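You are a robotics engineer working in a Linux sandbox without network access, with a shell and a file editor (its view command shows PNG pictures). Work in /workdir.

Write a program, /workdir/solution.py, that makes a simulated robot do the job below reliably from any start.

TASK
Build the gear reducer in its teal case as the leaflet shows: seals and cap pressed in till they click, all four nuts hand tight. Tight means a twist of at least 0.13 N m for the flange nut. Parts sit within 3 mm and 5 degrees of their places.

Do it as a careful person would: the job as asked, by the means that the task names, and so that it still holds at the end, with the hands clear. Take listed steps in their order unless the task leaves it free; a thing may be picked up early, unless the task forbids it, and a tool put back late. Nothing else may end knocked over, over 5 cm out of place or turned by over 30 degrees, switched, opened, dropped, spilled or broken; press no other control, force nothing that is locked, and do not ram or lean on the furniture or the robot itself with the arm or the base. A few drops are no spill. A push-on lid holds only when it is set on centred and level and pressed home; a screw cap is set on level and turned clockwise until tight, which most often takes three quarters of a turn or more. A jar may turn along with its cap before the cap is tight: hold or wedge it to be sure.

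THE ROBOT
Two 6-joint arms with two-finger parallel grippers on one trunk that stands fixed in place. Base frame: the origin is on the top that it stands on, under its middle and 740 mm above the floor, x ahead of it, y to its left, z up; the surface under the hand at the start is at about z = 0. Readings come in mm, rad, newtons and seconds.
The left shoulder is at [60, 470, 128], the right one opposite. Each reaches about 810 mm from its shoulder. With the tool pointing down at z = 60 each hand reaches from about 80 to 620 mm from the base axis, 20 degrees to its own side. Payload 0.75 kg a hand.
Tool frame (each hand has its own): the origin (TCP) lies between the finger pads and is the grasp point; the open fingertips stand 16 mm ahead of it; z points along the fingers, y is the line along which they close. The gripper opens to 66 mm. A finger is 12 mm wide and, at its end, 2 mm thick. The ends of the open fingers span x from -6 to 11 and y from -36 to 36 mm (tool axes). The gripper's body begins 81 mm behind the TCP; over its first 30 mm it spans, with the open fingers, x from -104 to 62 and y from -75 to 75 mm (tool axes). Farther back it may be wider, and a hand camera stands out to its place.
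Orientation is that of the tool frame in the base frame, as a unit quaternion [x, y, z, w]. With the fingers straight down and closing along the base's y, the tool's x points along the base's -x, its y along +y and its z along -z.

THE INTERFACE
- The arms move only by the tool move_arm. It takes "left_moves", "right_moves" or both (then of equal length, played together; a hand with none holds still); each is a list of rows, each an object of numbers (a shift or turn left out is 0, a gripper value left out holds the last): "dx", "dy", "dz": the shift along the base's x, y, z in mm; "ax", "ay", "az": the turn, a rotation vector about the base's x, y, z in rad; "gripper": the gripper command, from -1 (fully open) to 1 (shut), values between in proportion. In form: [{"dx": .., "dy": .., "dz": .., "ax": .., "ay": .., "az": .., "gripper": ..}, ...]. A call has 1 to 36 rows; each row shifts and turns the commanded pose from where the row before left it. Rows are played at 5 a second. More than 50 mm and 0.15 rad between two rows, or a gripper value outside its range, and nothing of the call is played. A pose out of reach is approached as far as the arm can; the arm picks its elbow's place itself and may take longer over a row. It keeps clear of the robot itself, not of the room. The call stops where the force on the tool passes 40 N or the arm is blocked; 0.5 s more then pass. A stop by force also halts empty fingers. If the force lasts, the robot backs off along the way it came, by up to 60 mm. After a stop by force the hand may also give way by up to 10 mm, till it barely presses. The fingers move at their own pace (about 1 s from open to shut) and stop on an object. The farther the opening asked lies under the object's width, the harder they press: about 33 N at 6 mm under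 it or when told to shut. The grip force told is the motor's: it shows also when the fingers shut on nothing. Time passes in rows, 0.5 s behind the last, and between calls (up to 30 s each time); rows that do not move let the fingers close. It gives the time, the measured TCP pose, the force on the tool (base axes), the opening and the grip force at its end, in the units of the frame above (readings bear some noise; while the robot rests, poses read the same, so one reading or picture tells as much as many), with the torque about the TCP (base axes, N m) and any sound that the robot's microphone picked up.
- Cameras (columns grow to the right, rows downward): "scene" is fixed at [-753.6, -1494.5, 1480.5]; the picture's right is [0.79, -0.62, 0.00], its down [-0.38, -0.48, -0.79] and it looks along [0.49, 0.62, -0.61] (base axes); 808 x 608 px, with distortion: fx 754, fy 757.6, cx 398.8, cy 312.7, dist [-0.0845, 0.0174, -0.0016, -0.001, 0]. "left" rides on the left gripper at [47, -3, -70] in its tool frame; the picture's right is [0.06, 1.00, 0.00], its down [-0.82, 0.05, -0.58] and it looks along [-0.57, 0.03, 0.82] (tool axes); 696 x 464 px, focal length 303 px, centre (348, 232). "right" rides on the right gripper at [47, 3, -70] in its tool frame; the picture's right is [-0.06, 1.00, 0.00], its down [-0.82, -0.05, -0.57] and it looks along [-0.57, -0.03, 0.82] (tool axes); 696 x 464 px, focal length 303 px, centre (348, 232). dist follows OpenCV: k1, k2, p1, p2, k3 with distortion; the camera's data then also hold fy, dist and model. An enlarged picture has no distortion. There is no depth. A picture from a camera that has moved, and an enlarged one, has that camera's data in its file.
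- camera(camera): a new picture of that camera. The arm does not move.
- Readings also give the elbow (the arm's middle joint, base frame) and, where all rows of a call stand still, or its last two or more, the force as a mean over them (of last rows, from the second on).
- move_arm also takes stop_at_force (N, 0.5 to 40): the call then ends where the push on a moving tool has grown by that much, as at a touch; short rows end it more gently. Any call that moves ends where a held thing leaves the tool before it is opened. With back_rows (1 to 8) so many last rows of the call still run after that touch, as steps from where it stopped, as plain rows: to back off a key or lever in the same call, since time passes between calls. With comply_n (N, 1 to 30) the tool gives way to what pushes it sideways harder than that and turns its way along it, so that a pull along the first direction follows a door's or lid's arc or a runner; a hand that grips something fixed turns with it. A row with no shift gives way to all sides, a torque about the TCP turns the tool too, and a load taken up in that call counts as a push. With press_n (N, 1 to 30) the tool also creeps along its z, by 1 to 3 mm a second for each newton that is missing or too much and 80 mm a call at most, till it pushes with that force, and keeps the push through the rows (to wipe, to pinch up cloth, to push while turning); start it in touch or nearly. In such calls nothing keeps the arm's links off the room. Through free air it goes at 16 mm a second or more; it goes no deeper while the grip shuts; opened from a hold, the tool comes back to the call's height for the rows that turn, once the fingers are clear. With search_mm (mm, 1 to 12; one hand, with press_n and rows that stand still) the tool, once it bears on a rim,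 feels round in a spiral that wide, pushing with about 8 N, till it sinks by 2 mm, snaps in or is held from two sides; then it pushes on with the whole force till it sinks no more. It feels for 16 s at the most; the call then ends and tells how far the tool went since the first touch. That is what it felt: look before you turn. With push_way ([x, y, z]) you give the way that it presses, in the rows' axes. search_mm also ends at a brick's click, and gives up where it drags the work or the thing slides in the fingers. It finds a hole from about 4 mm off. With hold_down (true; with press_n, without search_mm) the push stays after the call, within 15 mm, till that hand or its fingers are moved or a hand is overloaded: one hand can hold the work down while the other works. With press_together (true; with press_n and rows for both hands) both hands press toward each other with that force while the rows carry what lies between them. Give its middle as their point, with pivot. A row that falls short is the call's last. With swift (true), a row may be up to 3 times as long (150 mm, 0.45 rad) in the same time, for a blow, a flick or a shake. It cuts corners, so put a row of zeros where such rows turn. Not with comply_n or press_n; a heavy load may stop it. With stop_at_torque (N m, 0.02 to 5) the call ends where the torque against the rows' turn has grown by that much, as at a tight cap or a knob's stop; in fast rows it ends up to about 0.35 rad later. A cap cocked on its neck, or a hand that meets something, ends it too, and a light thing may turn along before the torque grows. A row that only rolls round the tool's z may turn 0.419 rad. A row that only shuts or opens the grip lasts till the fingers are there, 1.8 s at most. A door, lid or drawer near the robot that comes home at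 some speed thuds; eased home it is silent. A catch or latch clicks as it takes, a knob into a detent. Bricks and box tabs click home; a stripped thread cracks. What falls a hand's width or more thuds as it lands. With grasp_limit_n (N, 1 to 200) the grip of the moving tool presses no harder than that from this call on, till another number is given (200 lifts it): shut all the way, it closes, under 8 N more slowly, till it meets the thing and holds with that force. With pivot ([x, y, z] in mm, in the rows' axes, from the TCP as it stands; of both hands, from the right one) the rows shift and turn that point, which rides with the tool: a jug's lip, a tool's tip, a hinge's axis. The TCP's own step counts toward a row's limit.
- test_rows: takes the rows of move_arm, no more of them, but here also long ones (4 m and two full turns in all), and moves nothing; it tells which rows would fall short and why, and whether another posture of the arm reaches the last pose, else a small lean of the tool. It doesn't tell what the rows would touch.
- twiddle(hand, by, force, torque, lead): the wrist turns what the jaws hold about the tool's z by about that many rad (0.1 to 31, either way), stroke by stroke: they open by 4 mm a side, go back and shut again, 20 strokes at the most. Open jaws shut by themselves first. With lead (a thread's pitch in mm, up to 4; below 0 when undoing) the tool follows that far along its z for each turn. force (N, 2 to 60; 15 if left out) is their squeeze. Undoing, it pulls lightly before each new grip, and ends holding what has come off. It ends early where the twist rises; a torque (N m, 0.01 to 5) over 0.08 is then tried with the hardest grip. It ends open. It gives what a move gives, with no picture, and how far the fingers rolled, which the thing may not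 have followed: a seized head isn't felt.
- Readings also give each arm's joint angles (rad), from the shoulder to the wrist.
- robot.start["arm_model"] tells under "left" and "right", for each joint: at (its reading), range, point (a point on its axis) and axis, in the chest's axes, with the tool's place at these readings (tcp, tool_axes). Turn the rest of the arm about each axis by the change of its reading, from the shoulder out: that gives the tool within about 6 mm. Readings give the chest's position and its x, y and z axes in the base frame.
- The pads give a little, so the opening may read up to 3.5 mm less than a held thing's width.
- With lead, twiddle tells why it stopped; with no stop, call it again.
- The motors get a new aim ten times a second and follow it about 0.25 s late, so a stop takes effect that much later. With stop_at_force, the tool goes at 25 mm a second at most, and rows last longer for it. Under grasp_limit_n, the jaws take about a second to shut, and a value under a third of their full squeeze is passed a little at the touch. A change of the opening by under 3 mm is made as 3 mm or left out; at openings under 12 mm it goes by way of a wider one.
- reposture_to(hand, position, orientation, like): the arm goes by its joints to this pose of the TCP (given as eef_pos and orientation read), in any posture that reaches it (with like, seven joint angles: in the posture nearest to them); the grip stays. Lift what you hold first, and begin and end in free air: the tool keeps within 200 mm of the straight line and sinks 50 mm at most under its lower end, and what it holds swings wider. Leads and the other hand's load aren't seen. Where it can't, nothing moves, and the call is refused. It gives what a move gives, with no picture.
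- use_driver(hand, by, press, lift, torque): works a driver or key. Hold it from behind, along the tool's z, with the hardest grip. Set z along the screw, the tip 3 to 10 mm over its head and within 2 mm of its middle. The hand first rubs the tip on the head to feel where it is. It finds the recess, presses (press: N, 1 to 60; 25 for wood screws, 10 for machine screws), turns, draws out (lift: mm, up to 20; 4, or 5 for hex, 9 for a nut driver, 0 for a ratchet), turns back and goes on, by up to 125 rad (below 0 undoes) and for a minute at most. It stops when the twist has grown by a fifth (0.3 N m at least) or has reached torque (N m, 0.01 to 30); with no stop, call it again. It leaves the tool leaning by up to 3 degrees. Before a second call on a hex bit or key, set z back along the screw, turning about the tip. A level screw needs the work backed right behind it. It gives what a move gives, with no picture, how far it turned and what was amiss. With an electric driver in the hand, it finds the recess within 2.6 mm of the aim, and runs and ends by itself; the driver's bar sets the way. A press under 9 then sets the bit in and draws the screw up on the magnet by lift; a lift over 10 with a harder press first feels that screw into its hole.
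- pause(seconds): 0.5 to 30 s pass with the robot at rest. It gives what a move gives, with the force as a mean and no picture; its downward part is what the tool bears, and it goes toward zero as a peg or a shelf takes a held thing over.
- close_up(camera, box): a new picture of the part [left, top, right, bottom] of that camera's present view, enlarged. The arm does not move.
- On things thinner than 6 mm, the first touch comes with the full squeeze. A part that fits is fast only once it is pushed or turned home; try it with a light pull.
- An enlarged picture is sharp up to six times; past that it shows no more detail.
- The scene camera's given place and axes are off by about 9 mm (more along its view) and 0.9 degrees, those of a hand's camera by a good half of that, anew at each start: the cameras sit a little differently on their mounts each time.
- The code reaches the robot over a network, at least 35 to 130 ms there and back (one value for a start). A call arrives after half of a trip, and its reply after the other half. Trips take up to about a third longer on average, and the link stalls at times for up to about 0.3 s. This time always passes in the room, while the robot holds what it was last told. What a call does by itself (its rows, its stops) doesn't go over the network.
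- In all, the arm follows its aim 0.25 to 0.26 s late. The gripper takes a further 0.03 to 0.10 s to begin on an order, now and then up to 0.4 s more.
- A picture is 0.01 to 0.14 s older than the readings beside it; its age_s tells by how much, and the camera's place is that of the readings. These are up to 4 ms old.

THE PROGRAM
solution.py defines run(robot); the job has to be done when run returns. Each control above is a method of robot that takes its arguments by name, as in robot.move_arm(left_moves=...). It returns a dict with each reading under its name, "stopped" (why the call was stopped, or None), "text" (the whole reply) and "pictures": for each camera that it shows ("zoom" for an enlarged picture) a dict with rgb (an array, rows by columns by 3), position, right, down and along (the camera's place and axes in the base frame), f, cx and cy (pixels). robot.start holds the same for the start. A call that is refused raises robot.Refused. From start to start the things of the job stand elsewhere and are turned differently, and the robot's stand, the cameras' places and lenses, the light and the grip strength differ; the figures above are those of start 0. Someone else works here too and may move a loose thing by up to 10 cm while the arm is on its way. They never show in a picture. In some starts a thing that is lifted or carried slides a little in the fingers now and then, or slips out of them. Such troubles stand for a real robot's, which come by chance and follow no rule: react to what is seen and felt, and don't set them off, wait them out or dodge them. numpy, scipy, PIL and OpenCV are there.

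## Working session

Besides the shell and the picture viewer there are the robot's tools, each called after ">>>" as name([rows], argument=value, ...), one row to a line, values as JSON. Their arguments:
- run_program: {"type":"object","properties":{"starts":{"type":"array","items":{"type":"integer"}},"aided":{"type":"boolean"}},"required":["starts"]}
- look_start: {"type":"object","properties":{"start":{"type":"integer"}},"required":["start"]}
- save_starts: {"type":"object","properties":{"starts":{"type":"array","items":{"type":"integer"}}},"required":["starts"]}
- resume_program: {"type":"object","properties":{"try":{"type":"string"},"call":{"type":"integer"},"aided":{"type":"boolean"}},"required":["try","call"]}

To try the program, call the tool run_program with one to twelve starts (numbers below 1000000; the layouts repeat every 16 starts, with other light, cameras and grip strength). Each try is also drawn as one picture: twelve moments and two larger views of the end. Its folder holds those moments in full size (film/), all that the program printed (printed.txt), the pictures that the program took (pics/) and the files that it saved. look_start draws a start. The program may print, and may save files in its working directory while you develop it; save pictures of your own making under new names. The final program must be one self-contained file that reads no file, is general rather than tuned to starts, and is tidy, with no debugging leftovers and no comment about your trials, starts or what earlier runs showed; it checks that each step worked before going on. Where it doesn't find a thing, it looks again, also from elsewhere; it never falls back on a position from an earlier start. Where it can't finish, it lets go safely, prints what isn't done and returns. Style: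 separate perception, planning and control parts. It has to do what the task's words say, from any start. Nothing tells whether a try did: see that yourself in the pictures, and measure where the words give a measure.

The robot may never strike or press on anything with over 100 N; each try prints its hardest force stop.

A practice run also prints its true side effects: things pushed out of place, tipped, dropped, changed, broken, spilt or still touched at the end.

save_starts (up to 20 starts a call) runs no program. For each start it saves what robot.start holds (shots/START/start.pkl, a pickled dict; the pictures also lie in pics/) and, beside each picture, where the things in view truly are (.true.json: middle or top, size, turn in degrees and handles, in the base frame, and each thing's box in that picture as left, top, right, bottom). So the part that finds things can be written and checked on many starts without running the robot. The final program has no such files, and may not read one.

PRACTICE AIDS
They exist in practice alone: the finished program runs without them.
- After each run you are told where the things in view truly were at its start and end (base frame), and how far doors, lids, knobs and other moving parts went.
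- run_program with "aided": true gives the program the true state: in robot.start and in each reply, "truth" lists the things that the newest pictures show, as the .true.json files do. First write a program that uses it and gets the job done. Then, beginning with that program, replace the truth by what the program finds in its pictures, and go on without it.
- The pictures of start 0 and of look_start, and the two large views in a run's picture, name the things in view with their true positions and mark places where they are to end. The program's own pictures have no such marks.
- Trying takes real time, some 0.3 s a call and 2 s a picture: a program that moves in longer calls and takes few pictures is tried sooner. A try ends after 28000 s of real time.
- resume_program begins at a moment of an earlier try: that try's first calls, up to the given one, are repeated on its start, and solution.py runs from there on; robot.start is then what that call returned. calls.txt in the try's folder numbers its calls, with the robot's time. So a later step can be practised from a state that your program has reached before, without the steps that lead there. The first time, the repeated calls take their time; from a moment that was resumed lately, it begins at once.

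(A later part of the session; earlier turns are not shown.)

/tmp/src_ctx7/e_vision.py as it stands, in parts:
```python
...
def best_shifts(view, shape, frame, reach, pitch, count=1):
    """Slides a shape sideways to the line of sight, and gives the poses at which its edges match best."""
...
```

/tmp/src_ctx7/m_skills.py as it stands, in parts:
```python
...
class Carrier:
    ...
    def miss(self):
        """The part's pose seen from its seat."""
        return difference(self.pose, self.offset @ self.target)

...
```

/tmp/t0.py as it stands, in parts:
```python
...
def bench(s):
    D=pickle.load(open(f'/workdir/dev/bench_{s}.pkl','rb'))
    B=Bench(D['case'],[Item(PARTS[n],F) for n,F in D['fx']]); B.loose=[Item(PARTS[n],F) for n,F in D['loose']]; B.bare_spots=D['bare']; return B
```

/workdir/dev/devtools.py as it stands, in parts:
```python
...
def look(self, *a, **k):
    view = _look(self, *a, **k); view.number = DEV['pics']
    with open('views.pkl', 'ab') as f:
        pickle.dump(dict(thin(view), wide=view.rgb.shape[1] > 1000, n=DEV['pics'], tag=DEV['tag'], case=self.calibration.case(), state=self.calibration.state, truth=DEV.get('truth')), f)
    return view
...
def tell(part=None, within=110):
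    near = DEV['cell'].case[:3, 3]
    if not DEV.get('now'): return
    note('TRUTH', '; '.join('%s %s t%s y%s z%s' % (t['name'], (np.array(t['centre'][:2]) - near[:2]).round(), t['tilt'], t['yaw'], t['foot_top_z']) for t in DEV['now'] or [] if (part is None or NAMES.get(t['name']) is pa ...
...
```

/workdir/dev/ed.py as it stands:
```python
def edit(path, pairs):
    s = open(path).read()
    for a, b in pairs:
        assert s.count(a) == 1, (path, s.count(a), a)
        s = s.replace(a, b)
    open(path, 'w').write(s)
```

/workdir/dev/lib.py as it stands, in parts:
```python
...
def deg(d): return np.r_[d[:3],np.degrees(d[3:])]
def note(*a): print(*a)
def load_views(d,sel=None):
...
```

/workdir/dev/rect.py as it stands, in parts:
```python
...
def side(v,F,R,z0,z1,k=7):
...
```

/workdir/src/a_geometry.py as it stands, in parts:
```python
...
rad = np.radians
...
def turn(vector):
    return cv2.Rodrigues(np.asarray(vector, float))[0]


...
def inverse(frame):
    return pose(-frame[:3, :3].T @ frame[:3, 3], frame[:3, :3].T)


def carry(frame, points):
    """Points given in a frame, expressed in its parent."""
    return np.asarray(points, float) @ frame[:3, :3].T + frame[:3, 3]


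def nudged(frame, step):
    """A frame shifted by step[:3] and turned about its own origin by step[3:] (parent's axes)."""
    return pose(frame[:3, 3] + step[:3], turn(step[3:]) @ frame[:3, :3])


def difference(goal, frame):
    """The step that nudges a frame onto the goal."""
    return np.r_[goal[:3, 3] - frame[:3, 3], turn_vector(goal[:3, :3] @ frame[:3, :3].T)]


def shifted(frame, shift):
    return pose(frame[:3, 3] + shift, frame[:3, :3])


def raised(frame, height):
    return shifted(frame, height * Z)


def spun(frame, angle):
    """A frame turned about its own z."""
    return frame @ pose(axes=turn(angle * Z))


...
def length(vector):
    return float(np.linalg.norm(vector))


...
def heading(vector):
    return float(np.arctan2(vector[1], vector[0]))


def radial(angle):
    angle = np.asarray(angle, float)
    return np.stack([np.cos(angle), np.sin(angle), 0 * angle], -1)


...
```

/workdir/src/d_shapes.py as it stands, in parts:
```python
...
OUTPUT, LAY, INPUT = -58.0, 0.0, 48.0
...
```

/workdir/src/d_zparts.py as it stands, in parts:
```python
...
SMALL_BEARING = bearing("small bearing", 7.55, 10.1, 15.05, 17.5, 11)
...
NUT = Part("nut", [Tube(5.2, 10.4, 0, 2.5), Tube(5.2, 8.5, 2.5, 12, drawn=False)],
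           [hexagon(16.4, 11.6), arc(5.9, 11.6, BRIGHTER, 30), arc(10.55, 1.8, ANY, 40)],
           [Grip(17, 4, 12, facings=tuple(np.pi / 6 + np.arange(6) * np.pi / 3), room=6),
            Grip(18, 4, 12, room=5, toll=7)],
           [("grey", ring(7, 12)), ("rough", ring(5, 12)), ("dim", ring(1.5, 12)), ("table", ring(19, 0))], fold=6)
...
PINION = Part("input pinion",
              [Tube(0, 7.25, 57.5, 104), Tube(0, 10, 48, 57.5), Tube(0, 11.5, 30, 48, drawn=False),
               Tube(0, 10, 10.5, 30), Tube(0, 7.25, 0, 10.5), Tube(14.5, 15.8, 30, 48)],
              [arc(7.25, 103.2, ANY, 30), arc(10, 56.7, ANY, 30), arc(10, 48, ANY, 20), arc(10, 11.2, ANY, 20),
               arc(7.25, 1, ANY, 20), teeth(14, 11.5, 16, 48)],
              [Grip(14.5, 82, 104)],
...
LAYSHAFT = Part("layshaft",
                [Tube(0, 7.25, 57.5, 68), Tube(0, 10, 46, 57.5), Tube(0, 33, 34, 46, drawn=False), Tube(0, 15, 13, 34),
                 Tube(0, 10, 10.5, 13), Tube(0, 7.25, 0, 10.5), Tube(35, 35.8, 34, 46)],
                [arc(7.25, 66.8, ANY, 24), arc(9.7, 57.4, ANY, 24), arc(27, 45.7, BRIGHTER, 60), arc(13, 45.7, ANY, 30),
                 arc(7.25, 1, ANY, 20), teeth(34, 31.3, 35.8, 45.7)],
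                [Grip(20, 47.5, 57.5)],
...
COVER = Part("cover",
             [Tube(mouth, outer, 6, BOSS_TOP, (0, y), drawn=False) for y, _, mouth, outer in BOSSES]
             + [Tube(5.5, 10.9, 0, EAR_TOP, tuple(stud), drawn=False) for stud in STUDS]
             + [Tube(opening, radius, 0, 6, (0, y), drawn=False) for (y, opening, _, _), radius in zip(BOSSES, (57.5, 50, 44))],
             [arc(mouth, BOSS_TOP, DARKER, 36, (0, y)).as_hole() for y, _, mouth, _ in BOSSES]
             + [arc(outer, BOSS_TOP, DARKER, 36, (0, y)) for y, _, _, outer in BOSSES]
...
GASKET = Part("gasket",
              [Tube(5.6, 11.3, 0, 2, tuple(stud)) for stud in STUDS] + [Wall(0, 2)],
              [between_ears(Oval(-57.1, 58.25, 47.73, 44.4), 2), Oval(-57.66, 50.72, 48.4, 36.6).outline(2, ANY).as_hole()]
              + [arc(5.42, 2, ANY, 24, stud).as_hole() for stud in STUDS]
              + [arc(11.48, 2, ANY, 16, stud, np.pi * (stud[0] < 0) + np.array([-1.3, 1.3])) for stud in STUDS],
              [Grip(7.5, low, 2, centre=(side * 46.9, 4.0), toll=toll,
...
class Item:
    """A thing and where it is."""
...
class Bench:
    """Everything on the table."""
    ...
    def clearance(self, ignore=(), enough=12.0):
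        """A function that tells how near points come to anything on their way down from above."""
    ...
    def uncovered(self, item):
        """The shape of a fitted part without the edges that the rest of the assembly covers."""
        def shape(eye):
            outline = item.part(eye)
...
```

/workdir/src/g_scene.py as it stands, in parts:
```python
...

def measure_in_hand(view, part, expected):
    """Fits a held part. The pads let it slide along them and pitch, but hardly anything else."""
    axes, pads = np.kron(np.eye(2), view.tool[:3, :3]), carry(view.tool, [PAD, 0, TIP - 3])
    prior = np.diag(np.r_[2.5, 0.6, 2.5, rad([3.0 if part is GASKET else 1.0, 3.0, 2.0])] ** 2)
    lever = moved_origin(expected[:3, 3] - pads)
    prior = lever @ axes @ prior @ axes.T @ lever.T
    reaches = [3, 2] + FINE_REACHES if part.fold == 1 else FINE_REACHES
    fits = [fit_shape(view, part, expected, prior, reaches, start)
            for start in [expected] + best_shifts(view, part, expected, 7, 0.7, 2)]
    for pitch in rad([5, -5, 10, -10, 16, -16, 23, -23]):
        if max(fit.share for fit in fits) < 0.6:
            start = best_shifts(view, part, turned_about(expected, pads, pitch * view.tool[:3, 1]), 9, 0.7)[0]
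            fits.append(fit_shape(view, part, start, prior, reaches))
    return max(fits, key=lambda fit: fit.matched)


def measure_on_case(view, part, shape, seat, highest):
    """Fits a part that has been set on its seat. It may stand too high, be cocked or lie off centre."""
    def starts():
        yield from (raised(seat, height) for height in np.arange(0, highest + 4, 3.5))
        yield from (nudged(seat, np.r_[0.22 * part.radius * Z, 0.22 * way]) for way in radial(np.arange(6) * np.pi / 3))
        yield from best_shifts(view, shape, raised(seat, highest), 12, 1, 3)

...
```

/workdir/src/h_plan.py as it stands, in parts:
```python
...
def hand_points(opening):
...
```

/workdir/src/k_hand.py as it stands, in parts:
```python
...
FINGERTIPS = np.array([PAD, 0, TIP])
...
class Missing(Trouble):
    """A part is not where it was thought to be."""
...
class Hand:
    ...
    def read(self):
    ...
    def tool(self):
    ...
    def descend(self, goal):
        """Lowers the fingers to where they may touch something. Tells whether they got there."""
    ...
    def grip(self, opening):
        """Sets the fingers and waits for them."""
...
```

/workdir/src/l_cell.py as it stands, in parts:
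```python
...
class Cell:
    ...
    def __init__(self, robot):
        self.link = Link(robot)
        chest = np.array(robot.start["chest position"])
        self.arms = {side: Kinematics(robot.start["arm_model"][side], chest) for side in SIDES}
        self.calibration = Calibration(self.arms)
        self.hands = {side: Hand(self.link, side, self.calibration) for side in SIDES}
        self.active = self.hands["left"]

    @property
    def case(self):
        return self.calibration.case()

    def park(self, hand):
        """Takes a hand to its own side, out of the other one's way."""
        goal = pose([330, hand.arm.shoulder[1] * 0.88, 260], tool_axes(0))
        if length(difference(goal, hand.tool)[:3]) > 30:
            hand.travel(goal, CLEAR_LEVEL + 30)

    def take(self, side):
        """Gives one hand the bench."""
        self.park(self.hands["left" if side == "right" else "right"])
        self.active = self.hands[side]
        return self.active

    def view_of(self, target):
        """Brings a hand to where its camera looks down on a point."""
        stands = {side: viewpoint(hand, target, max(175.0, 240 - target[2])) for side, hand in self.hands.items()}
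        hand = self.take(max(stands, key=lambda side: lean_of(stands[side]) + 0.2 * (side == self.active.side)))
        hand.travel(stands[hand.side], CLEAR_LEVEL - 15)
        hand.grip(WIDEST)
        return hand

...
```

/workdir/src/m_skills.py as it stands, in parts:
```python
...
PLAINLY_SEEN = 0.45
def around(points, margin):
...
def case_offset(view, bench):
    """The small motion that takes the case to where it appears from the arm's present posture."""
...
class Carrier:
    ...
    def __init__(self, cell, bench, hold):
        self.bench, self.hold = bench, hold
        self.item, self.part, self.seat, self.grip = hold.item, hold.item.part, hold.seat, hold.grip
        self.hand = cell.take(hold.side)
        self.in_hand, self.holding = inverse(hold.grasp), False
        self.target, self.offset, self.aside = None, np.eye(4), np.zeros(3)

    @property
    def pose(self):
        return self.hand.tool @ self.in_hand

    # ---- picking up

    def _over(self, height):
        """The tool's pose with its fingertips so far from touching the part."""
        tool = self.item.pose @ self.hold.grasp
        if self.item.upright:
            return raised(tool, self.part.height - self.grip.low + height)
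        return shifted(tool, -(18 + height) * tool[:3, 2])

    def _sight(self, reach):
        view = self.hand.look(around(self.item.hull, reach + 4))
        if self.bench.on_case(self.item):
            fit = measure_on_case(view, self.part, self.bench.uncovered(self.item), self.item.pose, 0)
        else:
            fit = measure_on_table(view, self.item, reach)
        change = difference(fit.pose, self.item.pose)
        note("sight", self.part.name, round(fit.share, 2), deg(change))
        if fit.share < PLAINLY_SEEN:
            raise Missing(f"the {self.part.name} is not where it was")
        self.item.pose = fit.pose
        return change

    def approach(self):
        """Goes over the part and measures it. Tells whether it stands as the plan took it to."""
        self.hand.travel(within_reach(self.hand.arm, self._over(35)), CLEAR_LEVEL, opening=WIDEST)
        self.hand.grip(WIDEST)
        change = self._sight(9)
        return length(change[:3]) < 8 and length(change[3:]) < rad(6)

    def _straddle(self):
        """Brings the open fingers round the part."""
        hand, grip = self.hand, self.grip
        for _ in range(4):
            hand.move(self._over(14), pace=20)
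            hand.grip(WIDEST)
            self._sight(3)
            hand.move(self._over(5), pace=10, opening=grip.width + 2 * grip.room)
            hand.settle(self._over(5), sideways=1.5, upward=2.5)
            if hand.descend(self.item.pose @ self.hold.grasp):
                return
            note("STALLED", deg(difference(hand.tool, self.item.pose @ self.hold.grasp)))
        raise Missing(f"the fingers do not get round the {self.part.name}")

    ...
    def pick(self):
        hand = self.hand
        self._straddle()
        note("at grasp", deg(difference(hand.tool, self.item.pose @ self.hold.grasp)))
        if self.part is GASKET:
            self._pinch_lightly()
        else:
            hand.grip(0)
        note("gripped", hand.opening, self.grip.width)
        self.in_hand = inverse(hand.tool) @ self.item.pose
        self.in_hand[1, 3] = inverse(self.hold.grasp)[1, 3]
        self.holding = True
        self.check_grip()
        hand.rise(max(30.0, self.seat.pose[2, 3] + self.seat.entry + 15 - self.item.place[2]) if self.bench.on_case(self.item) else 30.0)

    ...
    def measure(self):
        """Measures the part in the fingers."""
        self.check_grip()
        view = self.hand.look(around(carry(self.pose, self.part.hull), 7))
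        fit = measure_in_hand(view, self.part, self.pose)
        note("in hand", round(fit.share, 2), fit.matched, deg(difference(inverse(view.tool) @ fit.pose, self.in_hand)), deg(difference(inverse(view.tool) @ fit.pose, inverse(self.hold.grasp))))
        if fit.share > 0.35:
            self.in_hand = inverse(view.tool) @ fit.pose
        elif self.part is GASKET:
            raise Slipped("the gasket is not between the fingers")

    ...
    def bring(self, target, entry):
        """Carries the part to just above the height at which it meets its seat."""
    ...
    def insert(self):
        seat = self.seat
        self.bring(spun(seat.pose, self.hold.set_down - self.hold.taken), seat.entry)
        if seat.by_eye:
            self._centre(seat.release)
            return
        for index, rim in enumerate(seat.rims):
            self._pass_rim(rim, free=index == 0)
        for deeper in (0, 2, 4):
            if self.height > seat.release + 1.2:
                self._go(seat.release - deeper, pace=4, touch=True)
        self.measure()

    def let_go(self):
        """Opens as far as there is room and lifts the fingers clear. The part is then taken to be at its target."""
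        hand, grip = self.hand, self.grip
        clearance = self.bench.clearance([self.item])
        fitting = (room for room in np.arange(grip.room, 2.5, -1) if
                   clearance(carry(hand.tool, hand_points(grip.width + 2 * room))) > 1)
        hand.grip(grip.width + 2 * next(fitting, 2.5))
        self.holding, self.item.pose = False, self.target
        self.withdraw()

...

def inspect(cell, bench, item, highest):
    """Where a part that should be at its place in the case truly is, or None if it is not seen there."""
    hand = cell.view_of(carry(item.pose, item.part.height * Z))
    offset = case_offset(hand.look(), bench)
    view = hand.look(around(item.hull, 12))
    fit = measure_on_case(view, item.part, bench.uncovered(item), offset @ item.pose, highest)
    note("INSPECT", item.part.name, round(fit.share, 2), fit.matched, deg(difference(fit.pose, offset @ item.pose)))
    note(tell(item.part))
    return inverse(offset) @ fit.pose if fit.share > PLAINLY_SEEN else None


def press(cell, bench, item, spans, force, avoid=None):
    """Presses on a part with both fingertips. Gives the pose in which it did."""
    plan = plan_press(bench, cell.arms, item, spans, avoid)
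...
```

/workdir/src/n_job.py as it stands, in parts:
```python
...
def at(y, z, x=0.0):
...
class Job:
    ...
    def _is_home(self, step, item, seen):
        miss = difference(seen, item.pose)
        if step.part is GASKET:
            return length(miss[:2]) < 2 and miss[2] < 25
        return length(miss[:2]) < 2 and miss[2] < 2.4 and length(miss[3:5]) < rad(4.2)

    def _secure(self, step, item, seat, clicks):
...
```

View /workdir/pics/a.png

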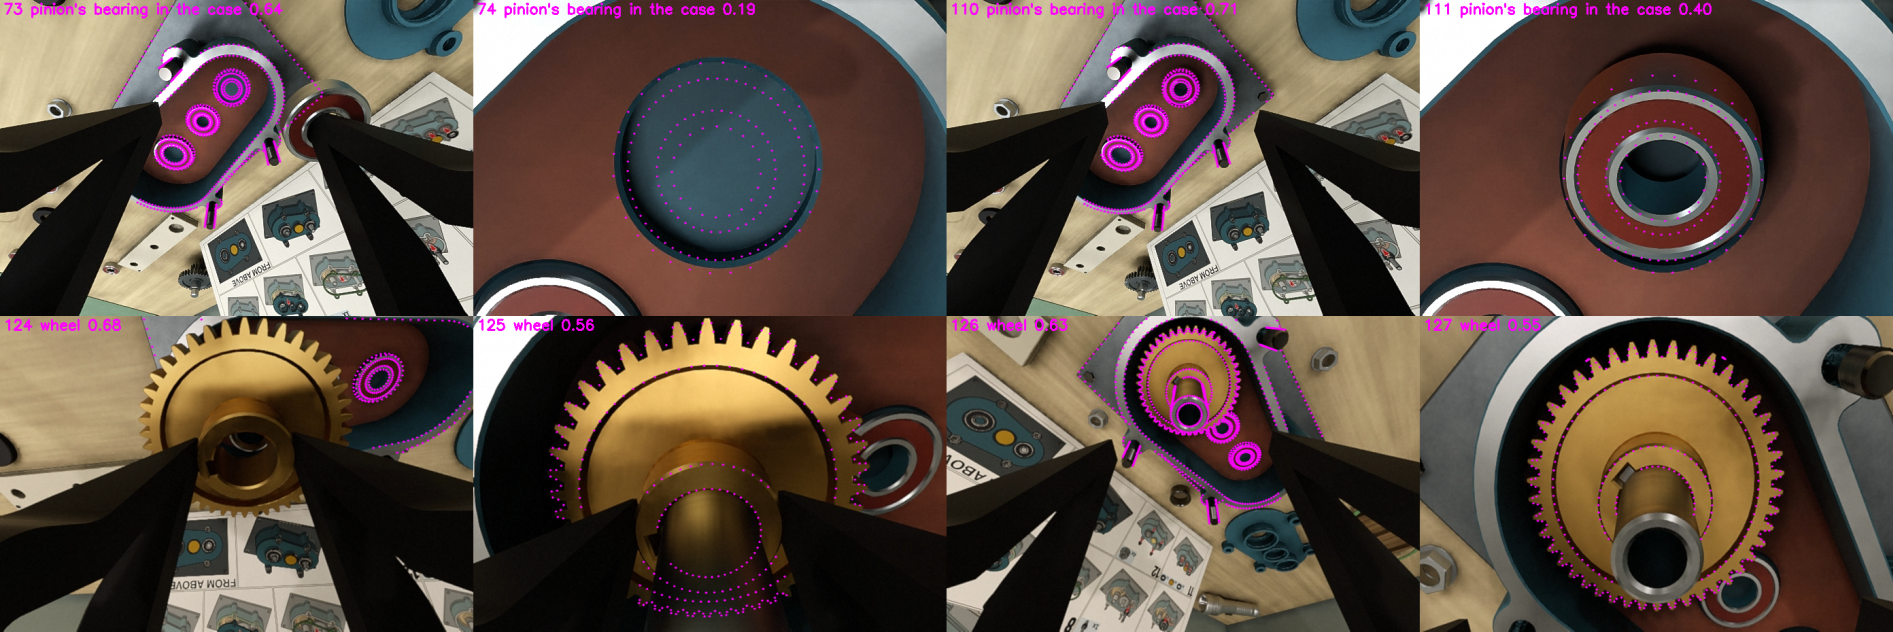

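```bash
cd /workdir; cat > /tmp/e.py <<'EOF'
exec(open('/workdir/dev/ed.py').read())
edit('src/g_scene.py', [
('''        yield from (nudged(seat, np.r_[0.22 * part.radius * Z, 0.22 * way]) for way in radial(np.arange(6) * np.pi / 3))
''', '''        for tilt in (0.17, 0.33):
            for way in radial(np.arange(8) * np.pi / 4):
                yield best_shifts(view, shape, nudged(seat, np.r_[tilt * part.radius * Z, tilt * way]), 4, 0.5)[0]
'''),
('''def measure_in_hand(view, part, expected):
    """Fits a held part. The pads let it slide along them and pitch, but hardly anything else."""
''', '''def measure_in_hand(view, part, expected, askew):
    """Fits a held part. The pads let it slide along them and pitch, but hardly anything else unless it was taken askew."""
'''),
('''rad([3.0 if part is GASKET else 1.0, 3.0, 2.0])''', '''rad([6.0 if askew else 1.0, 3.0, 12.0 if part is NUT else 2.0])'''),
])
edit('src/m_skills.py', [
('''        self.in_hand, self.holding = inverse(hold.grasp), False
''', '''        self.grasp, self.spin = hold.grasp, hold.set_down - hold.taken
        self.in_hand, self.holding = inverse(self.grasp), False
'''),
('''        tool = self.item.pose @ self.hold.grasp
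        if self.item.upright:
            return raised(tool, self.part.height - self.grip.low + height)
        return shifted(tool, -(18 + height) * tool[:3, 2])
''', '''        return raised(self.at_part, (self.part.height - self.grip.low if self.item.upright else 18) + height)
'''),
('''    # ---- picking up

''', '''    # ---- picking up

    @property
    def at_part(self):
        return self.item.pose @ self.grasp

'''),
('''        change = difference(fit.pose, self.item.pose)
        note("sight", self.part.name, round(fit.share, 2), deg(change))
        if fit.share < PLAINLY_SEEN:
            raise Missing(f"the {self.part.name} is not where it was")
        self.item.pose = fit.pose
        return change
''', '''        note("sight", self.part.name, round(fit.share, 2), deg(difference(fit.pose, self.item.pose)))
        if fit.share < PLAINLY_SEEN:
            raise Missing(f"the {self.part.name} is not where it was")
        if self.part in (PINION, LAYSHAFT):
            teeth_turned = heading((inverse(self.item.pose) @ fit.pose)[:3, 0])
            self.grasp, self.spin = pose(axes=turn(-teeth_turned * Z)) @ self.grasp, self.spin + teeth_turned
        self.item.pose = fit.pose
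'''),
('''        change = self._sight(9)
''', '''        planned = self.at_part
        self._sight(9)
        change = difference(self.at_part, planned)
'''),
('''            if hand.descend(self.item.pose @ self.hold.grasp):''', '''            if hand.descend(self.at_part):'''),
('''"STALLED", deg(difference(hand.tool, self.item.pose @ self.hold.grasp))''', '''"STALLED", deg(difference(hand.tool, self.at_part))'''),
('''"at grasp", deg(difference(hand.tool, self.item.pose @ self.hold.grasp))''', '''"at grasp", deg(difference(hand.tool, self.at_part))'''),
('''self.in_hand[1, 3] = inverse(self.hold.grasp)[1, 3]''', '''self.in_hand[1, 3] += (carry(inverse(self.grasp), self.pads) - carry(self.in_hand, self.pads))[1]'''),
('''    @property
    def pose(self):
        return self.hand.tool @ self.in_hand
''', '''    @property
    def pose(self):
        return self.hand.tool @ self.in_hand

    @property
    def pads(self):
        """The point of the part that lies between the fingertips."""
        return carry(self.grasp, FINGERTIPS)
'''),
('''measure_in_hand(view, self.part, self.pose)''', '''measure_in_hand(view, self.part, self.pose, self.part is GASKET or self.hold.slant[1] != 0)'''),
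('''inverse(self.hold.grasp))))''', '''inverse(self.grasp))))'''),
('''self.bring(spun(seat.pose, self.hold.set_down - self.hold.taken), seat.entry)''', '''self.bring(spun(seat.pose, self.spin), seat.entry)'''),
('''        fitting = (room for room in np.arange(grip.room, 2.5, -1) if
                   clearance(carry(hand.tool, hand_points(grip.width + 2 * room))) > 1)
        hand.grip(grip.width + 2 * next(fitting, 2.5))
''', '''        fitting = (gap for gap in np.arange(grip.ease, 2, -1) if clearance(carry(hand.tool, hand_points(grip.width + 2 * gap))) > 1)
        hand.grip(grip.width + 2 * next(fitting, 2.0))
'''),
('''def inspect(cell, bench, item, highest):
    """Where a part that should be at its place in the case truly is, or None if it is not seen there."""
    hand = cell.view_of(carry(item.pose, item.part.height * Z))
    offset = case_offset(hand.look(), bench)
    view = hand.look(around(item.hull, 12))
    fit = measure_on_case(view, item.part, bench.uncovered(item), offset @ item.pose, highest)
    note("INSPECT", item.part.name, round(fit.share, 2), fit.matched, deg(difference(fit.pose, offset @ item.pose)))
    note(tell(item.part))
    return inverse(offset) @ fit.pose if fit.share > PLAINLY_SEEN else None
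''', '''def inspect(cell, bench, item, highest):
    """Where a part that should be at its place in the case truly is, or None if it is not seen there from any side."""
    for swing in (0.0, 0.9, -0.9):
        hand = cell.view_of(carry(item.pose, item.part.height * Z), swing)
        offset = case_offset(hand.look(), bench)
        view = hand.look(around(item.hull, 12))
        fit = measure_on_case(view, item.part, bench.uncovered(item), offset @ item.pose, highest)
        note("INSPECT", item.part.name, round(fit.share, 2), fit.matched, deg(difference(fit.pose, offset @ item.pose)))
        note(tell(item.part))
        if fit.share > PLAINLY_SEEN:
            return inverse(offset) @ fit.pose
    return None
'''),
])
edit('src/l_cell.py', [('def view_of(self, target):', 'def view_of(self, target, swing):'), ('max(175.0, 240 - target[2]))', 'max(175.0, 240 - target[2]), swing)')])
edit('src/n_job.py', [('''        if step.part is GASKET:
            return length(miss[:2]) < 2 and miss[2] < 25
        return length(miss[:2]) < 2 and miss[2] < 2.4 and length(miss[3:5]) < rad(4.2)
''', '''        if step.part is GASKET:
            return length(miss[:2]) < 2 and miss[2] < 25
        return length(miss[:2]) < 2 and miss[2] < (2.4 if step.spans else 3.0 if step.part is COVER else 5.5) and length(miss[3:5]) < rad(4.2)
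''')])
EOF
python /tmp/e.py; dev/b.sh; cat > /tmp/t.py <<'EOF'
exec(open('/workdir/dev/lib.py').read())
for n in (74,111):
    v=load_views('040_start16',lambda e:e['n']==n)[0]; B=Bench(v.e['case'],[]); it=Item(SMALL_BEARING,B.case.pose@at(INPUT,17)); t=time.time()
    f=measure_on_case(v,it.part,B.uncovered(it),it.pose,6.9); print(f.share,deg(difference(f.pose,it.pose)),time.time()-t)
EOF
python /tmp/t.py; free -m
```

```text
2635 solution.py
0.21333333333333335 [  1.82   3.88   4.53  -0.93 -17.09   0.01] 0.5035843849182129
0.8356164383561644 [-1.82  2.09 -0.01 12.05 11.28  0.  ] 0.10978531837463379
               total        used        free      shared  buff/cache   available
Mem:            3984         382        3442          13         387        3601
Swap:              0           0           0
```

>>> run_program(starts=[16,18,19,20,22,25,28,29], aided=true)

```text
start 16: the program ran to its end; ended at 2763 s after 1869 calls; force stops 1, the hardest at 43 N; side effects: none; picture: runs/043_start16/film.png
truly, at the start (base frame, mm): small ball bearing middle [320.0, -500.0, 6.0], turned 29.0 degrees; small ball bearing middle [129.0, -61.0, 6.0], turned 150.0 degrees; large ball bearing middle [55.0, -235.0, 6.0], turned 141.0 degrees; small ball bearing middle [335.0, -432.0, 6.0], turned 106.0 degrees; small ball bearing middle [476.0, -429.0, 6.0], turned -178.0 degrees; large ball bearing middle [297.0, -250.0, 6.0], turned 170.0 degrees; hollow output shaft middle [386.0, -248.0, 44.0], turned -135.0 degrees; input pinion shaft middle [422.0, -361.0, 52.0], turned 72.0 degrees; layshaft gear middle [606.0, -290.0, 34.0], turned -9.0 degrees; bronze output wheel middle [259.0, 90.0, 13.0], turned 167.0 degrees; spacer sleeve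 middle [314.0, 197.0, 8.0], turned -45.0 degrees; green gasket middle [305.0, 344.0, 11.0], turned -90.0 degrees; gear case cover middle [475.0, 251.0, 12.0], turned -90.0 degrees; small oil seal middle [233.0, -8.0, 4.0], turned 39.0 degrees; blind cap middle [387.0, -166.0, 4.0], turned -168.0 degrees; large oil seal middle [330.0, -339.0, 4.0], turned -169.0 degrees
truly, at the end (base frame, mm): hollow output shaft middle [410.0, -70.0, 62.0], turned -135.0 degrees; input pinion shaft middle [410.0, 36.0, 70.0], turned 113.0 degrees; green gasket middle [410.0, -24.0, 69.0], turned -90.0 degrees; gear case cover middle [410.0, -24.0, 81.0], turned -90.0 degrees; small oil seal middle [411.0, 36.0, 91.0], turned 60.0 degrees; blind cap middle [411.0, -12.0, 92.0], turned 152.0 degrees; large oil seal middle [410.0, -70.0, 92.0], turned -149.0 degrees; flange nut middle [359.0, 32.0, 90.0], turned -16.0 degrees; flange nut middle [461.0, 32.0, 94.0], turned 124.0 degrees; flange nut middle [474.0, -70.0, 90.0], turned -155.0 degrees; flange nut middle [346.0, -70.0, 90.0], turned 44.0 degrees; torch middle [670.0, 420.0, 22.0], turned -65.0 degrees
wheel: the wheel does not enter its place
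nut 2: the right hand has lost its part
nut 2: the right hand has lost its part
nut 2: the nut is not in its place
nut 2: the nut is not between the fingers
nut 4: the left hand has lost its part
nut 4: no nut is within reach
nut 4: no nut is within reach
nut 4: no nut is within reach
nut 4: no nut is within reach
nut 4: the nut is not where it was
nut 4: no nut is within reach
nut 4: no nut is within reach
Stopped: the nut could not be fitted nut 4

start 18: the program ran to its end; ended at 2070 s after 1284 calls; force stops 0; side effects: none; picture: runs/043_start18/film.png
truly, at the start (base frame, mm): small ball bearing middle [137.0, -189.0, 6.0], turned 155.0 degrees; small ball bearing middle [226.0, -287.0, 6.0], turned -13.0 degrees; small ball bearing middle [257.0, -216.0, 6.0], turned 110.0 degrees; small ball bearing middle [318.0, -273.0, 6.0], turned -172.0 degrees; large ball bearing middle [399.0, -486.0, 6.0], turned 179.0 degrees; hollow output shaft middle [354.0, -198.0, 44.0], turned -2.0 degrees; input pinion shaft middle [277.0, -434.0, 52.0], turned -87.0 degrees; layshaft gear middle [552.0, -464.0, 34.0], turned -164.0 degrees; bronze output wheel middle [164.0, 93.0, 13.0], turned 161.0 degrees; spacer sleeve middle [471.0, 48.0, 8.0], turned 33.0 degrees; green gasket middle [255.0, 344.0, 11.0], turned -90.0 degrees; gear case cover middle [425.0, 251.0, 12.0], turned -90.0 degrees; small oil seal middle [63.0, -225.0, 4.0], turned -101.0 degrees; large oil seal middle [388.0, -365.0, 4.0], turned 33.0 degrees; flange nut middle [248.0, -129.0, 6.0], turned -121.0 degrees; flange nut middle [469.0, -104.0, 6.0], turned -26.0 degrees
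truly, at the end (base frame, mm): hollow output shaft middle [360.0, -70.0, 62.0], turned 8.0 degrees; input pinion shaft middle [360.0, 36.0, 70.0], turned -27.0 degrees; green gasket middle [360.0, -24.0, 69.0], turned -90.0 degrees; gear case cover middle [360.0, -24.0, 81.0], turned -90.0 degrees; small oil seal middle [361.0, 36.0, 91.0], turned -129.0 degrees; blind cap middle [361.0, -12.0, 91.0], turned 95.0 degrees; large oil seal middle [360.0, -70.0, 92.0], turned 72.0 degrees; flange nut middle [424.0, -70.0, 90.0], turned -87.0 degrees; flange nut middle [411.0, 32.0, 90.0], turned -134.0 degrees; flange nut middle [309.0, 32.0, 90.0], turned -149.0 degrees; flange nut middle [296.0, -70.0, 90.0], turned -82.0 degrees; torch middle [620.0, 420.0, 22.0], turned -65.0 degrees
pinion's bearing in the case: the small bearing is not where it was
wheel: the right arm was stopped on its way
wheel: the right arm was stopped on its way
nut 2: the nut is not between the fingers
built

start 19: the program ran to its end; ended at 2895 s after 1900 calls; force stops 0; side effects: none; picture: runs/043_start19/film.png
truly, at the start (base frame, mm): small ball bearing middle [328.0, -431.0, 6.0], turned 147.0 degrees; small ball bearing middle [115.0, -114.0, 6.0], turned -51.0 degrees; small ball bearing middle [341.0, -357.0, 6.0], turned 142.0 degrees; large ball bearing middle [221.0, -136.0, 6.0], turned -152.0 degrees; hollow output shaft middle [313.0, -121.0, 44.0], turned -135.0 degrees; input pinion shaft middle [250.0, -347.0, 52.0], turned -72.0 degrees; layshaft gear middle [564.0, -378.0, 27.0], turned -90.0 degrees; bronze output wheel middle [173.0, 72.0, 13.0], turned -171.0 degrees; spacer sleeve middle [406.0, -180.0, 8.0], turned 13.0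 degrees; green gasket middle [305.0, 344.0, 11.0], turned -90.0 degrees; gear case cover middle [475.0, 251.0, 12.0], turned -90.0 degrees; small oil seal middle [287.0, -207.0, 4.0], turned -83.0 degrees; blind cap middle [507.0, -468.0, 4.0], turned 171.0 degrees; large oil seal middle [409.0, -448.0, 4.0], turned 58.0 degrees; flange nut middle [67.0, 166.0, 6.0], turned 111.0 degrees; flange nut middle [254.0, 204.0, 6.0], turned -22.0 degrees
truly, at the end (base frame, mm): hollow output shaft middle [410.0, -70.0, 62.0], turned -139.0 degrees; input pinion shaft middle [410.0, 36.0, 70.0], turned -45.0 degrees; green gasket middle [410.0, -24.0, 69.0], turned -90.0 degrees; gear case cover middle [410.0, -24.0, 81.0], turned -90.0 degrees; small oil seal middle [411.0, 36.0, 91.0], turned -71.0 degrees; blind cap middle [410.0, -11.0, 92.0], turned -140.0 degrees; large oil seal middle [410.0, -70.0, 92.0], turned 110.0 degrees; flange nut middle [346.0, -70.0, 90.0], turned 77.0 degrees; flange nut middle [461.0, 32.0, 90.0], turned 51.0 degrees; flange nut middle [359.0, 32.0, 90.0], turned -93.0 degrees; flange nut middle [474.0, -70.0, 90.0], turned 138.0 degrees; torch middle [670.0, 420.0, 22.0], turned -65.0 degrees
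wheel: the wheel does not enter its place
layshaft: no layshaft is within reach
large bearing in the cover: the large bearing is not between the fingers
pinion's bearing in the cover: the fingers do not get round the small bearing
pinion's bearing in the cover: the fingers do not get round the small bearing
nut 2: the right hand has lost its part
nut 4: the nut is not where it was
built

start 20: the program ran to its end; ended at 930 s after 740 calls; force stops 0; side effects: none; picture: runs/043_start20/film.png
truly, at the start (base frame, mm): small ball bearing middle [243.0, -62.0, 6.0], turned 88.0 degrees; large ball bearing middle [261.0, -448.0, 6.0], turned -11.0 degrees; small ball bearing middle [149.0, 0.0, 6.0], turned 113.0 degrees; small ball bearing middle [410.0, -272.0, 6.0], turned 167.0 degrees; large ball bearing middle [111.0, -259.0, 6.0], turned -94.0 degrees; hollow output shaft middle [518.0, 91.0, 44.0], turned -137.0 degrees; input pinion shaft middle [291.0, -352.0, 52.0], turned 99.0 degrees; layshaft gear middle [544.0, -324.0, 34.0], turned 106.0 degrees; bronze output wheel middle [308.0, 139.0, 13.0], turned -82.0 degrees; spacer sleeve middle [511.0, 34.0, 8.0], turned 14.0 degrees; green gasket middle [305.0, 344.0, 11.0], turned -90.0 degrees; gear case cover middle [475.0, 251.0, 12.0], turned -90.0 degrees; small oil seal middle [213.0, -300.0, 4.0], turned 24.0 degrees; blind cap middle [284.0, -204.0, 4.0], turned -25.0 degrees; large oil seal middle [337.0, -281.0, 4.0], turned -85.0 degrees; flange nut middle [148.0, 184.0, 6.0], turned -58.0 degrees
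truly, at the end (base frame, mm): small ball bearing middle [229.0, -134.0, 6.0], turned 152.0 degrees; small ball bearing middle [410.0, 36.0, 23.0], turned 164.0 degrees; large ball bearing middle [261.0, -448.0, 6.0], turned -11.0 degrees; small ball bearing middle [410.0, -12.0, 23.0], turned 33.0 degrees; small ball bearing middle [410.0, -272.0, 6.0], turned 167.0 degrees; large ball bearing middle [410.0, -70.0, 23.0], turned 180.0 degrees; hollow output shaft middle [410.0, -70.0, 62.0], turned -157.0 degrees; input pinion shaft middle [291.0, -352.0, 52.0], turned 99.0 degrees; layshaft gear middle [412.0, -4.0, 57.0], turned 153.0 degrees; bronze output wheel middle [410.0, -70.0, 45.0], turned -158.0 degrees; spacer sleeve middle [410.0, -70.0, 66.0], turned -65.0 degrees; green gasket middle [305.0, 344.0, 11.0], turned -90.0 degrees; gear case cover middle [475.0, 251.0, 12.0], turned -90.0 degrees; small oil seal middle [213.0, -300.0, 4.0], turned 24.0 degrees; blind cap middle [284.0, -204.0, 4.0], turned -25.0 degrees; large oil seal middle [337.0, -281.0, 4.0], turned -85.0 degrees
large bearing in the case: the large bearing is not where it was
layshaft: the layshaft is not in its place
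layshaft: no layshaft is within reach
layshaft: no layshaft is within reach
layshaft: no layshaft is within reach
layshaft: no layshaft is within reach
layshaft: no layshaft is within reach
layshaft: no layshaft is within reach
layshaft: no layshaft is within reach
Stopped: the layshaft could not be fitted layshaft

start 22: the program ran to its end; ended at 2251 s after 1373 calls; force stops 0; side effects: red gasket broken; picture: runs/043_start22/film.png
truly, at the start (base frame, mm): small ball bearing middle [230.0, -432.0, 6.0], turned 165.0 degrees; small ball bearing middle [85.0, -23.0, 6.0], turned -80.0 degrees; large ball bearing middle [220.0, -240.0, 6.0], turned -91.0 degrees; small ball bearing middle [254.0, -308.0, 6.0], turned 39.0 degrees; small ball bearing middle [191.0, -172.0, 6.0], turned 1.0 degrees; large ball bearing middle [376.0, -420.0, 6.0], turned 9.0 degrees; hollow output shaft middle [460.0, -75.0, 44.0], turned 2.0 degrees; input pinion shaft middle [581.0, -266.0, 15.0], turned -90.0 degrees; layshaft gear middle [540.0, -376.0, 34.0], turned -27.0 degrees; bronze output wheel middle [133.0, 160.0, 13.0], turned 5.0 degrees; spacer sleeve middle [225.0, -90.0, 8.0], turned 165.0 degrees; green gasket middle [255.0, 344.0, 11.0], turned -90.0 degrees; gear case cover middle [462.0, 338.0, 12.0], turned -87.0 degrees; small oil seal middle [161.0, -96.0, 4.0], turned 143.0 degrees; blind cap middle [323.0, -336.0, 4.0], turned 108.0 degrees; large oil seal middle [318.0, -221.0, 4.0], turned -38.0 degrees
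truly, at the end (base frame, mm): hollow output shaft middle [360.0, -70.0, 62.0], turned 40.0 degrees; input pinion shaft middle [360.0, 36.0, 70.0], turned 159.0 degrees; green gasket middle [361.0, -24.0, 69.0], turned -90.0 degrees; gear case cover middle [361.0, -24.0, 81.0], turned -90.0 degrees; small oil seal middle [361.0, 36.0, 91.0], turned 175.0 degrees; blind cap middle [361.0, -12.0, 91.0], turned 138.0 degrees; large oil seal middle [361.0, -70.0, 92.0], turned -30.0 degrees; flange nut middle [309.0, 32.0, 90.0], turned -150.0 degrees; flange nut middle [296.0, -70.0, 90.0], turned -139.0 degrees; flange nut middle [424.0, -70.0, 90.0], turned 93.0 degrees; flange nut middle [411.0, 32.0, 90.0], turned 110.0 degrees; torch middle [620.0, 420.0, 22.0], turned -65.0 degrees
layshaft's bearing in the case: the small bearing is not where it was
nut 1: the nut is not where it was
nut 2: the nut is not where it was
built

start 25: the program ran to its end; ended at 1079 s after 961 calls; force stops 0; side effects: none; picture: runs/043_start25/film.png
truly, at the start (base frame, mm): small ball bearing middle [261.0, -149.0, 6.0], turned -80.0 degrees; small ball bearing middle [242.0, -261.0, 6.0], turned -97.0 degrees; large ball bearing middle [368.0, -389.0, 6.0], turned -123.0 degrees; small ball bearing middle [232.0, -29.0, 6.0], turned -4.0 degrees; small ball bearing middle [586.0, -246.0, 6.0], turned 68.0 degrees; large ball bearing middle [149.0, -312.0, 6.0], turned -144.0 degrees; hollow output shaft middle [188.0, -171.0, 44.0], turned 94.0 degrees; input pinion shaft middle [83.0, -139.0, 52.0], turned 153.0 degrees; layshaft gear middle [574.0, -376.0, 34.0], turned 11.0 degrees; bronze output wheel middle [221.0, 192.0, 13.0],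 turned -102.0 degrees; spacer sleeve middle [228.0, 101.0, 8.0], turned -2.0 degrees; green gasket middle [255.0, 394.0, 11.0], turned -90.0 degrees; gear case cover middle [425.0, 301.0, 12.0], turned -90.0 degrees; small oil seal middle [100.0, -57.0, 4.0], turned 158.0 degrees; blind cap middle [334.0, -174.0, 4.0], turned -160.0 degrees; large oil seal middle [214.0, -407.0, 4.0], turned 90.0 degrees
truly, at the end (base frame, mm): small ball bearing middle [360.0, 86.0, 81.0], turned -97.0 degrees; large ball bearing middle [360.0, -20.0, 82.0], turned -73.0 degrees; small ball bearing middle [360.0, 38.0, 81.0], turned 111.0 degrees; hollow output shaft middle [360.0, -20.0, 62.0], turned 78.0 degrees; input pinion shaft middle [360.0, 86.0, 70.0], turned -169.0 degrees; layshaft gear middle [360.0, 38.0, 52.0], turned 49.0 degrees; green gasket middle [360.0, 25.0, 69.0], turned -90.0 degrees; gear case cover middle [360.0, 25.0, 81.0], turned -90.0 degrees; small oil seal middle [100.0, -57.0, 4.0], turned 158.0 degrees; blind cap middle [334.0, -174.0, 4.0], turned -160.0 degrees; large oil seal middle [214.0, -407.0, 4.0], turned 90.0 degrees; flange nut middle [198.0, 22.0, 6.0], turned 51.0 degrees; flange nut middle [118.0, -219.0, 6.0], turned -50.0 degrees; flange nut middle [492.0, -54.0, 6.0], turned -176.0 degrees; flange nut middle [118.0, 96.0, 6.0], turned -163.0 degrees; torch middle [620.0, 470.0, 22.0], turned -65.0 degrees
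sleeve: the sleeve is not where it was
pinion's bearing in the cover: the right arm was stopped on its way
pinion's bearing in the cover: no small bearing is within reach
pinion's bearing in the cover: no small bearing is within reach
pinion's bearing in the cover: no small bearing is within reach
pinion's bearing in the cover: no small bearing is within reach
pinion's bearing in the cover: no small bearing is within reach
pinion's bearing in the cover: no small bearing is within reach
pinion's bearing in the cover: no small bearing is within reach
Stopped: the small bearing could not be fitted pinion's bearing in the cover

start 28: the program ran to its end; ended at 768 s after 617 calls; force stops 0; side effects: none; picture: runs/043_start28/film.png
truly, at the start (base frame, mm): small ball bearing middle [352.0, -295.0, 6.0], turned 10.0 degrees; small ball bearing middle [417.0, -485.0, 6.0], turned -38.0 degrees; small ball bearing middle [232.0, -461.0, 6.0], turned 71.0 degrees; large ball bearing middle [411.0, -208.0, 6.0], turned -164.0 degrees; hollow output shaft middle [515.0, -158.0, 44.0], turned 23.0 degrees; input pinion shaft middle [635.0, -329.0, 52.0], turned -12.0 degrees; layshaft gear middle [500.0, -368.0, 38.0], turned -90.0 degrees; bronze output wheel middle [317.0, 172.0, 13.0], turned -88.0 degrees; spacer sleeve middle [131.0, 46.0, 8.0], turned -96.0 degrees; green gasket middle [305.0, 344.0, 11.0], turned -90.0 degrees; gear case cover middle [475.0, 251.0, 12.0], turned -90.0 degrees; small oil seal middle [272.0, -370.0, 4.0], turned 37.0 degrees; blind cap middle [426.0, -362.0, 4.0], turned -90.0 degrees; large oil seal middle [345.0, -411.0, 4.0], turned -175.0 degrees; flange nut middle [231.0, 60.0, 6.0], turned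 -5.0 degrees; flange nut middle [276.0, -102.0, 6.0], turned 99.0 degrees
truly, at the end (base frame, mm): small ball bearing middle [417.0, -485.0, 6.0], turned -38.0 degrees; large ball bearing middle [410.0, -70.0, 23.0], turned -176.0 degrees; small ball bearing middle [410.0, 36.0, 23.0], turned -159.0 degrees; small ball bearing middle [232.0, -461.0, 6.0], turned 71.0 degrees; large ball bearing middle [411.0, -208.0, 6.0], turned -164.0 degrees; hollow output shaft middle [410.0, -70.0, 62.0], turned 40.0 degrees; input pinion shaft middle [635.0, -329.0, 52.0], turned -12.0 degrees; layshaft gear middle [500.0, -368.0, 38.0], turned -90.0 degrees; bronze output wheel middle [410.0, -70.0, 45.0], turned 39.0 degrees; green gasket middle [305.0, 344.0, 11.0], turned -90.0 degrees; gear case cover middle [475.0, 251.0, 12.0], turned -90.0 degrees; small oil seal middle [272.0, -370.0, 4.0], turned 37.0 degrees; blind cap middle [426.0, -362.0, 4.0], turned -90.0 degrees; large oil seal middle [345.0, -411.0, 4.0], turned -175.0 degrees; flange nut middle [276.0, -102.0, 6.0], turned 99.0 degrees; flange nut middle [269.0, -275.0, 6.0], turned -162.0 degrees
sleeve: the right hand has lost its part
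sleeve: the sleeve is not where it was
sleeve: the sleeve is not where it was
sleeve: the sleeve is not where it was
sleeve: the sleeve is not where it was
sleeve: the sleeve is not where it was
sleeve: the sleeve is not where it was
sleeve: the sleeve is not where it was
Stopped: the sleeve could not be fitted sleeve

start 29: the program ran to its end; ended at 2035 s after 1214 calls; force stops 0; side effects: none; picture: runs/043_start29/film.png
truly, at the start (base frame, mm): small ball bearing middle [92.0, -56.0, 6.0], turned -115.0 degrees; small ball bearing middle [181.0, -78.0, 6.0], turned 28.0 degrees; large ball bearing middle [188.0, -251.0, 6.0], turned -34.0 degrees; small ball bearing middle [469.0, -103.0, 6.0], turned -37.0 degrees; small ball bearing middle [245.0, -77.0, 6.0], turned 126.0 degrees; large ball bearing middle [433.0, -464.0, 6.0], turned 66.0 degrees; hollow output shaft middle [459.0, 80.0, 44.0], turned -26.0 degrees; input pinion shaft middle [183.0, -404.0, 52.0], turned 129.0 degrees; layshaft gear middle [328.0, -421.0, 34.0], turned 115.0 degrees; bronze output wheel middle [117.0, 108.0, 13.0], turned -28.0 degrees; spacer sleeve middle [231.0, 141.0, 8.0], turned -77.0 degrees; green gasket middle [255.0, 344.0, 11.0], turned -90.0 degrees; gear case cover middle [425.0, 251.0, 12.0], turned -90.0 degrees; small oil seal middle [392.0, -257.0, 4.0], turned -152.0 degrees; blind cap middle [319.0, -302.0, 4.0], turned 150.0 degrees; large oil seal middle [577.0, -324.0, 4.0], turned -17.0 degrees
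truly, at the end (base frame, mm): hollow output shaft middle [360.0, -70.0, 62.0], turned -37.0 degrees; input pinion shaft middle [360.0, 36.0, 70.0], turned 22.0 degrees; green gasket middle [360.0, -24.0, 69.0], turned -90.0 degrees; gear case cover middle [360.0, -24.0, 81.0], turned -90.0 degrees; small oil seal middle [360.0, 36.0, 91.0], turned -97.0 degrees; blind cap middle [360.0, -12.0, 91.0], turned 180.0 degrees; large oil seal middle [360.0, -70.0, 92.0], turned 62.0 degrees; flange nut middle [424.0, -70.0, 90.0], turned 31.0 degrees; flange nut middle [296.0, -70.0, 90.0], turned -150.0 degrees; flange nut middle [411.0, 32.0, 90.0], turned -71.0 degrees; flange nut middle [309.0, 32.0, 90.0], turned -19.0 degrees; torch middle [620.0, 420.0, 22.0], turned -65.0 degrees
nut 3: the nut is not between the fingers
built
```

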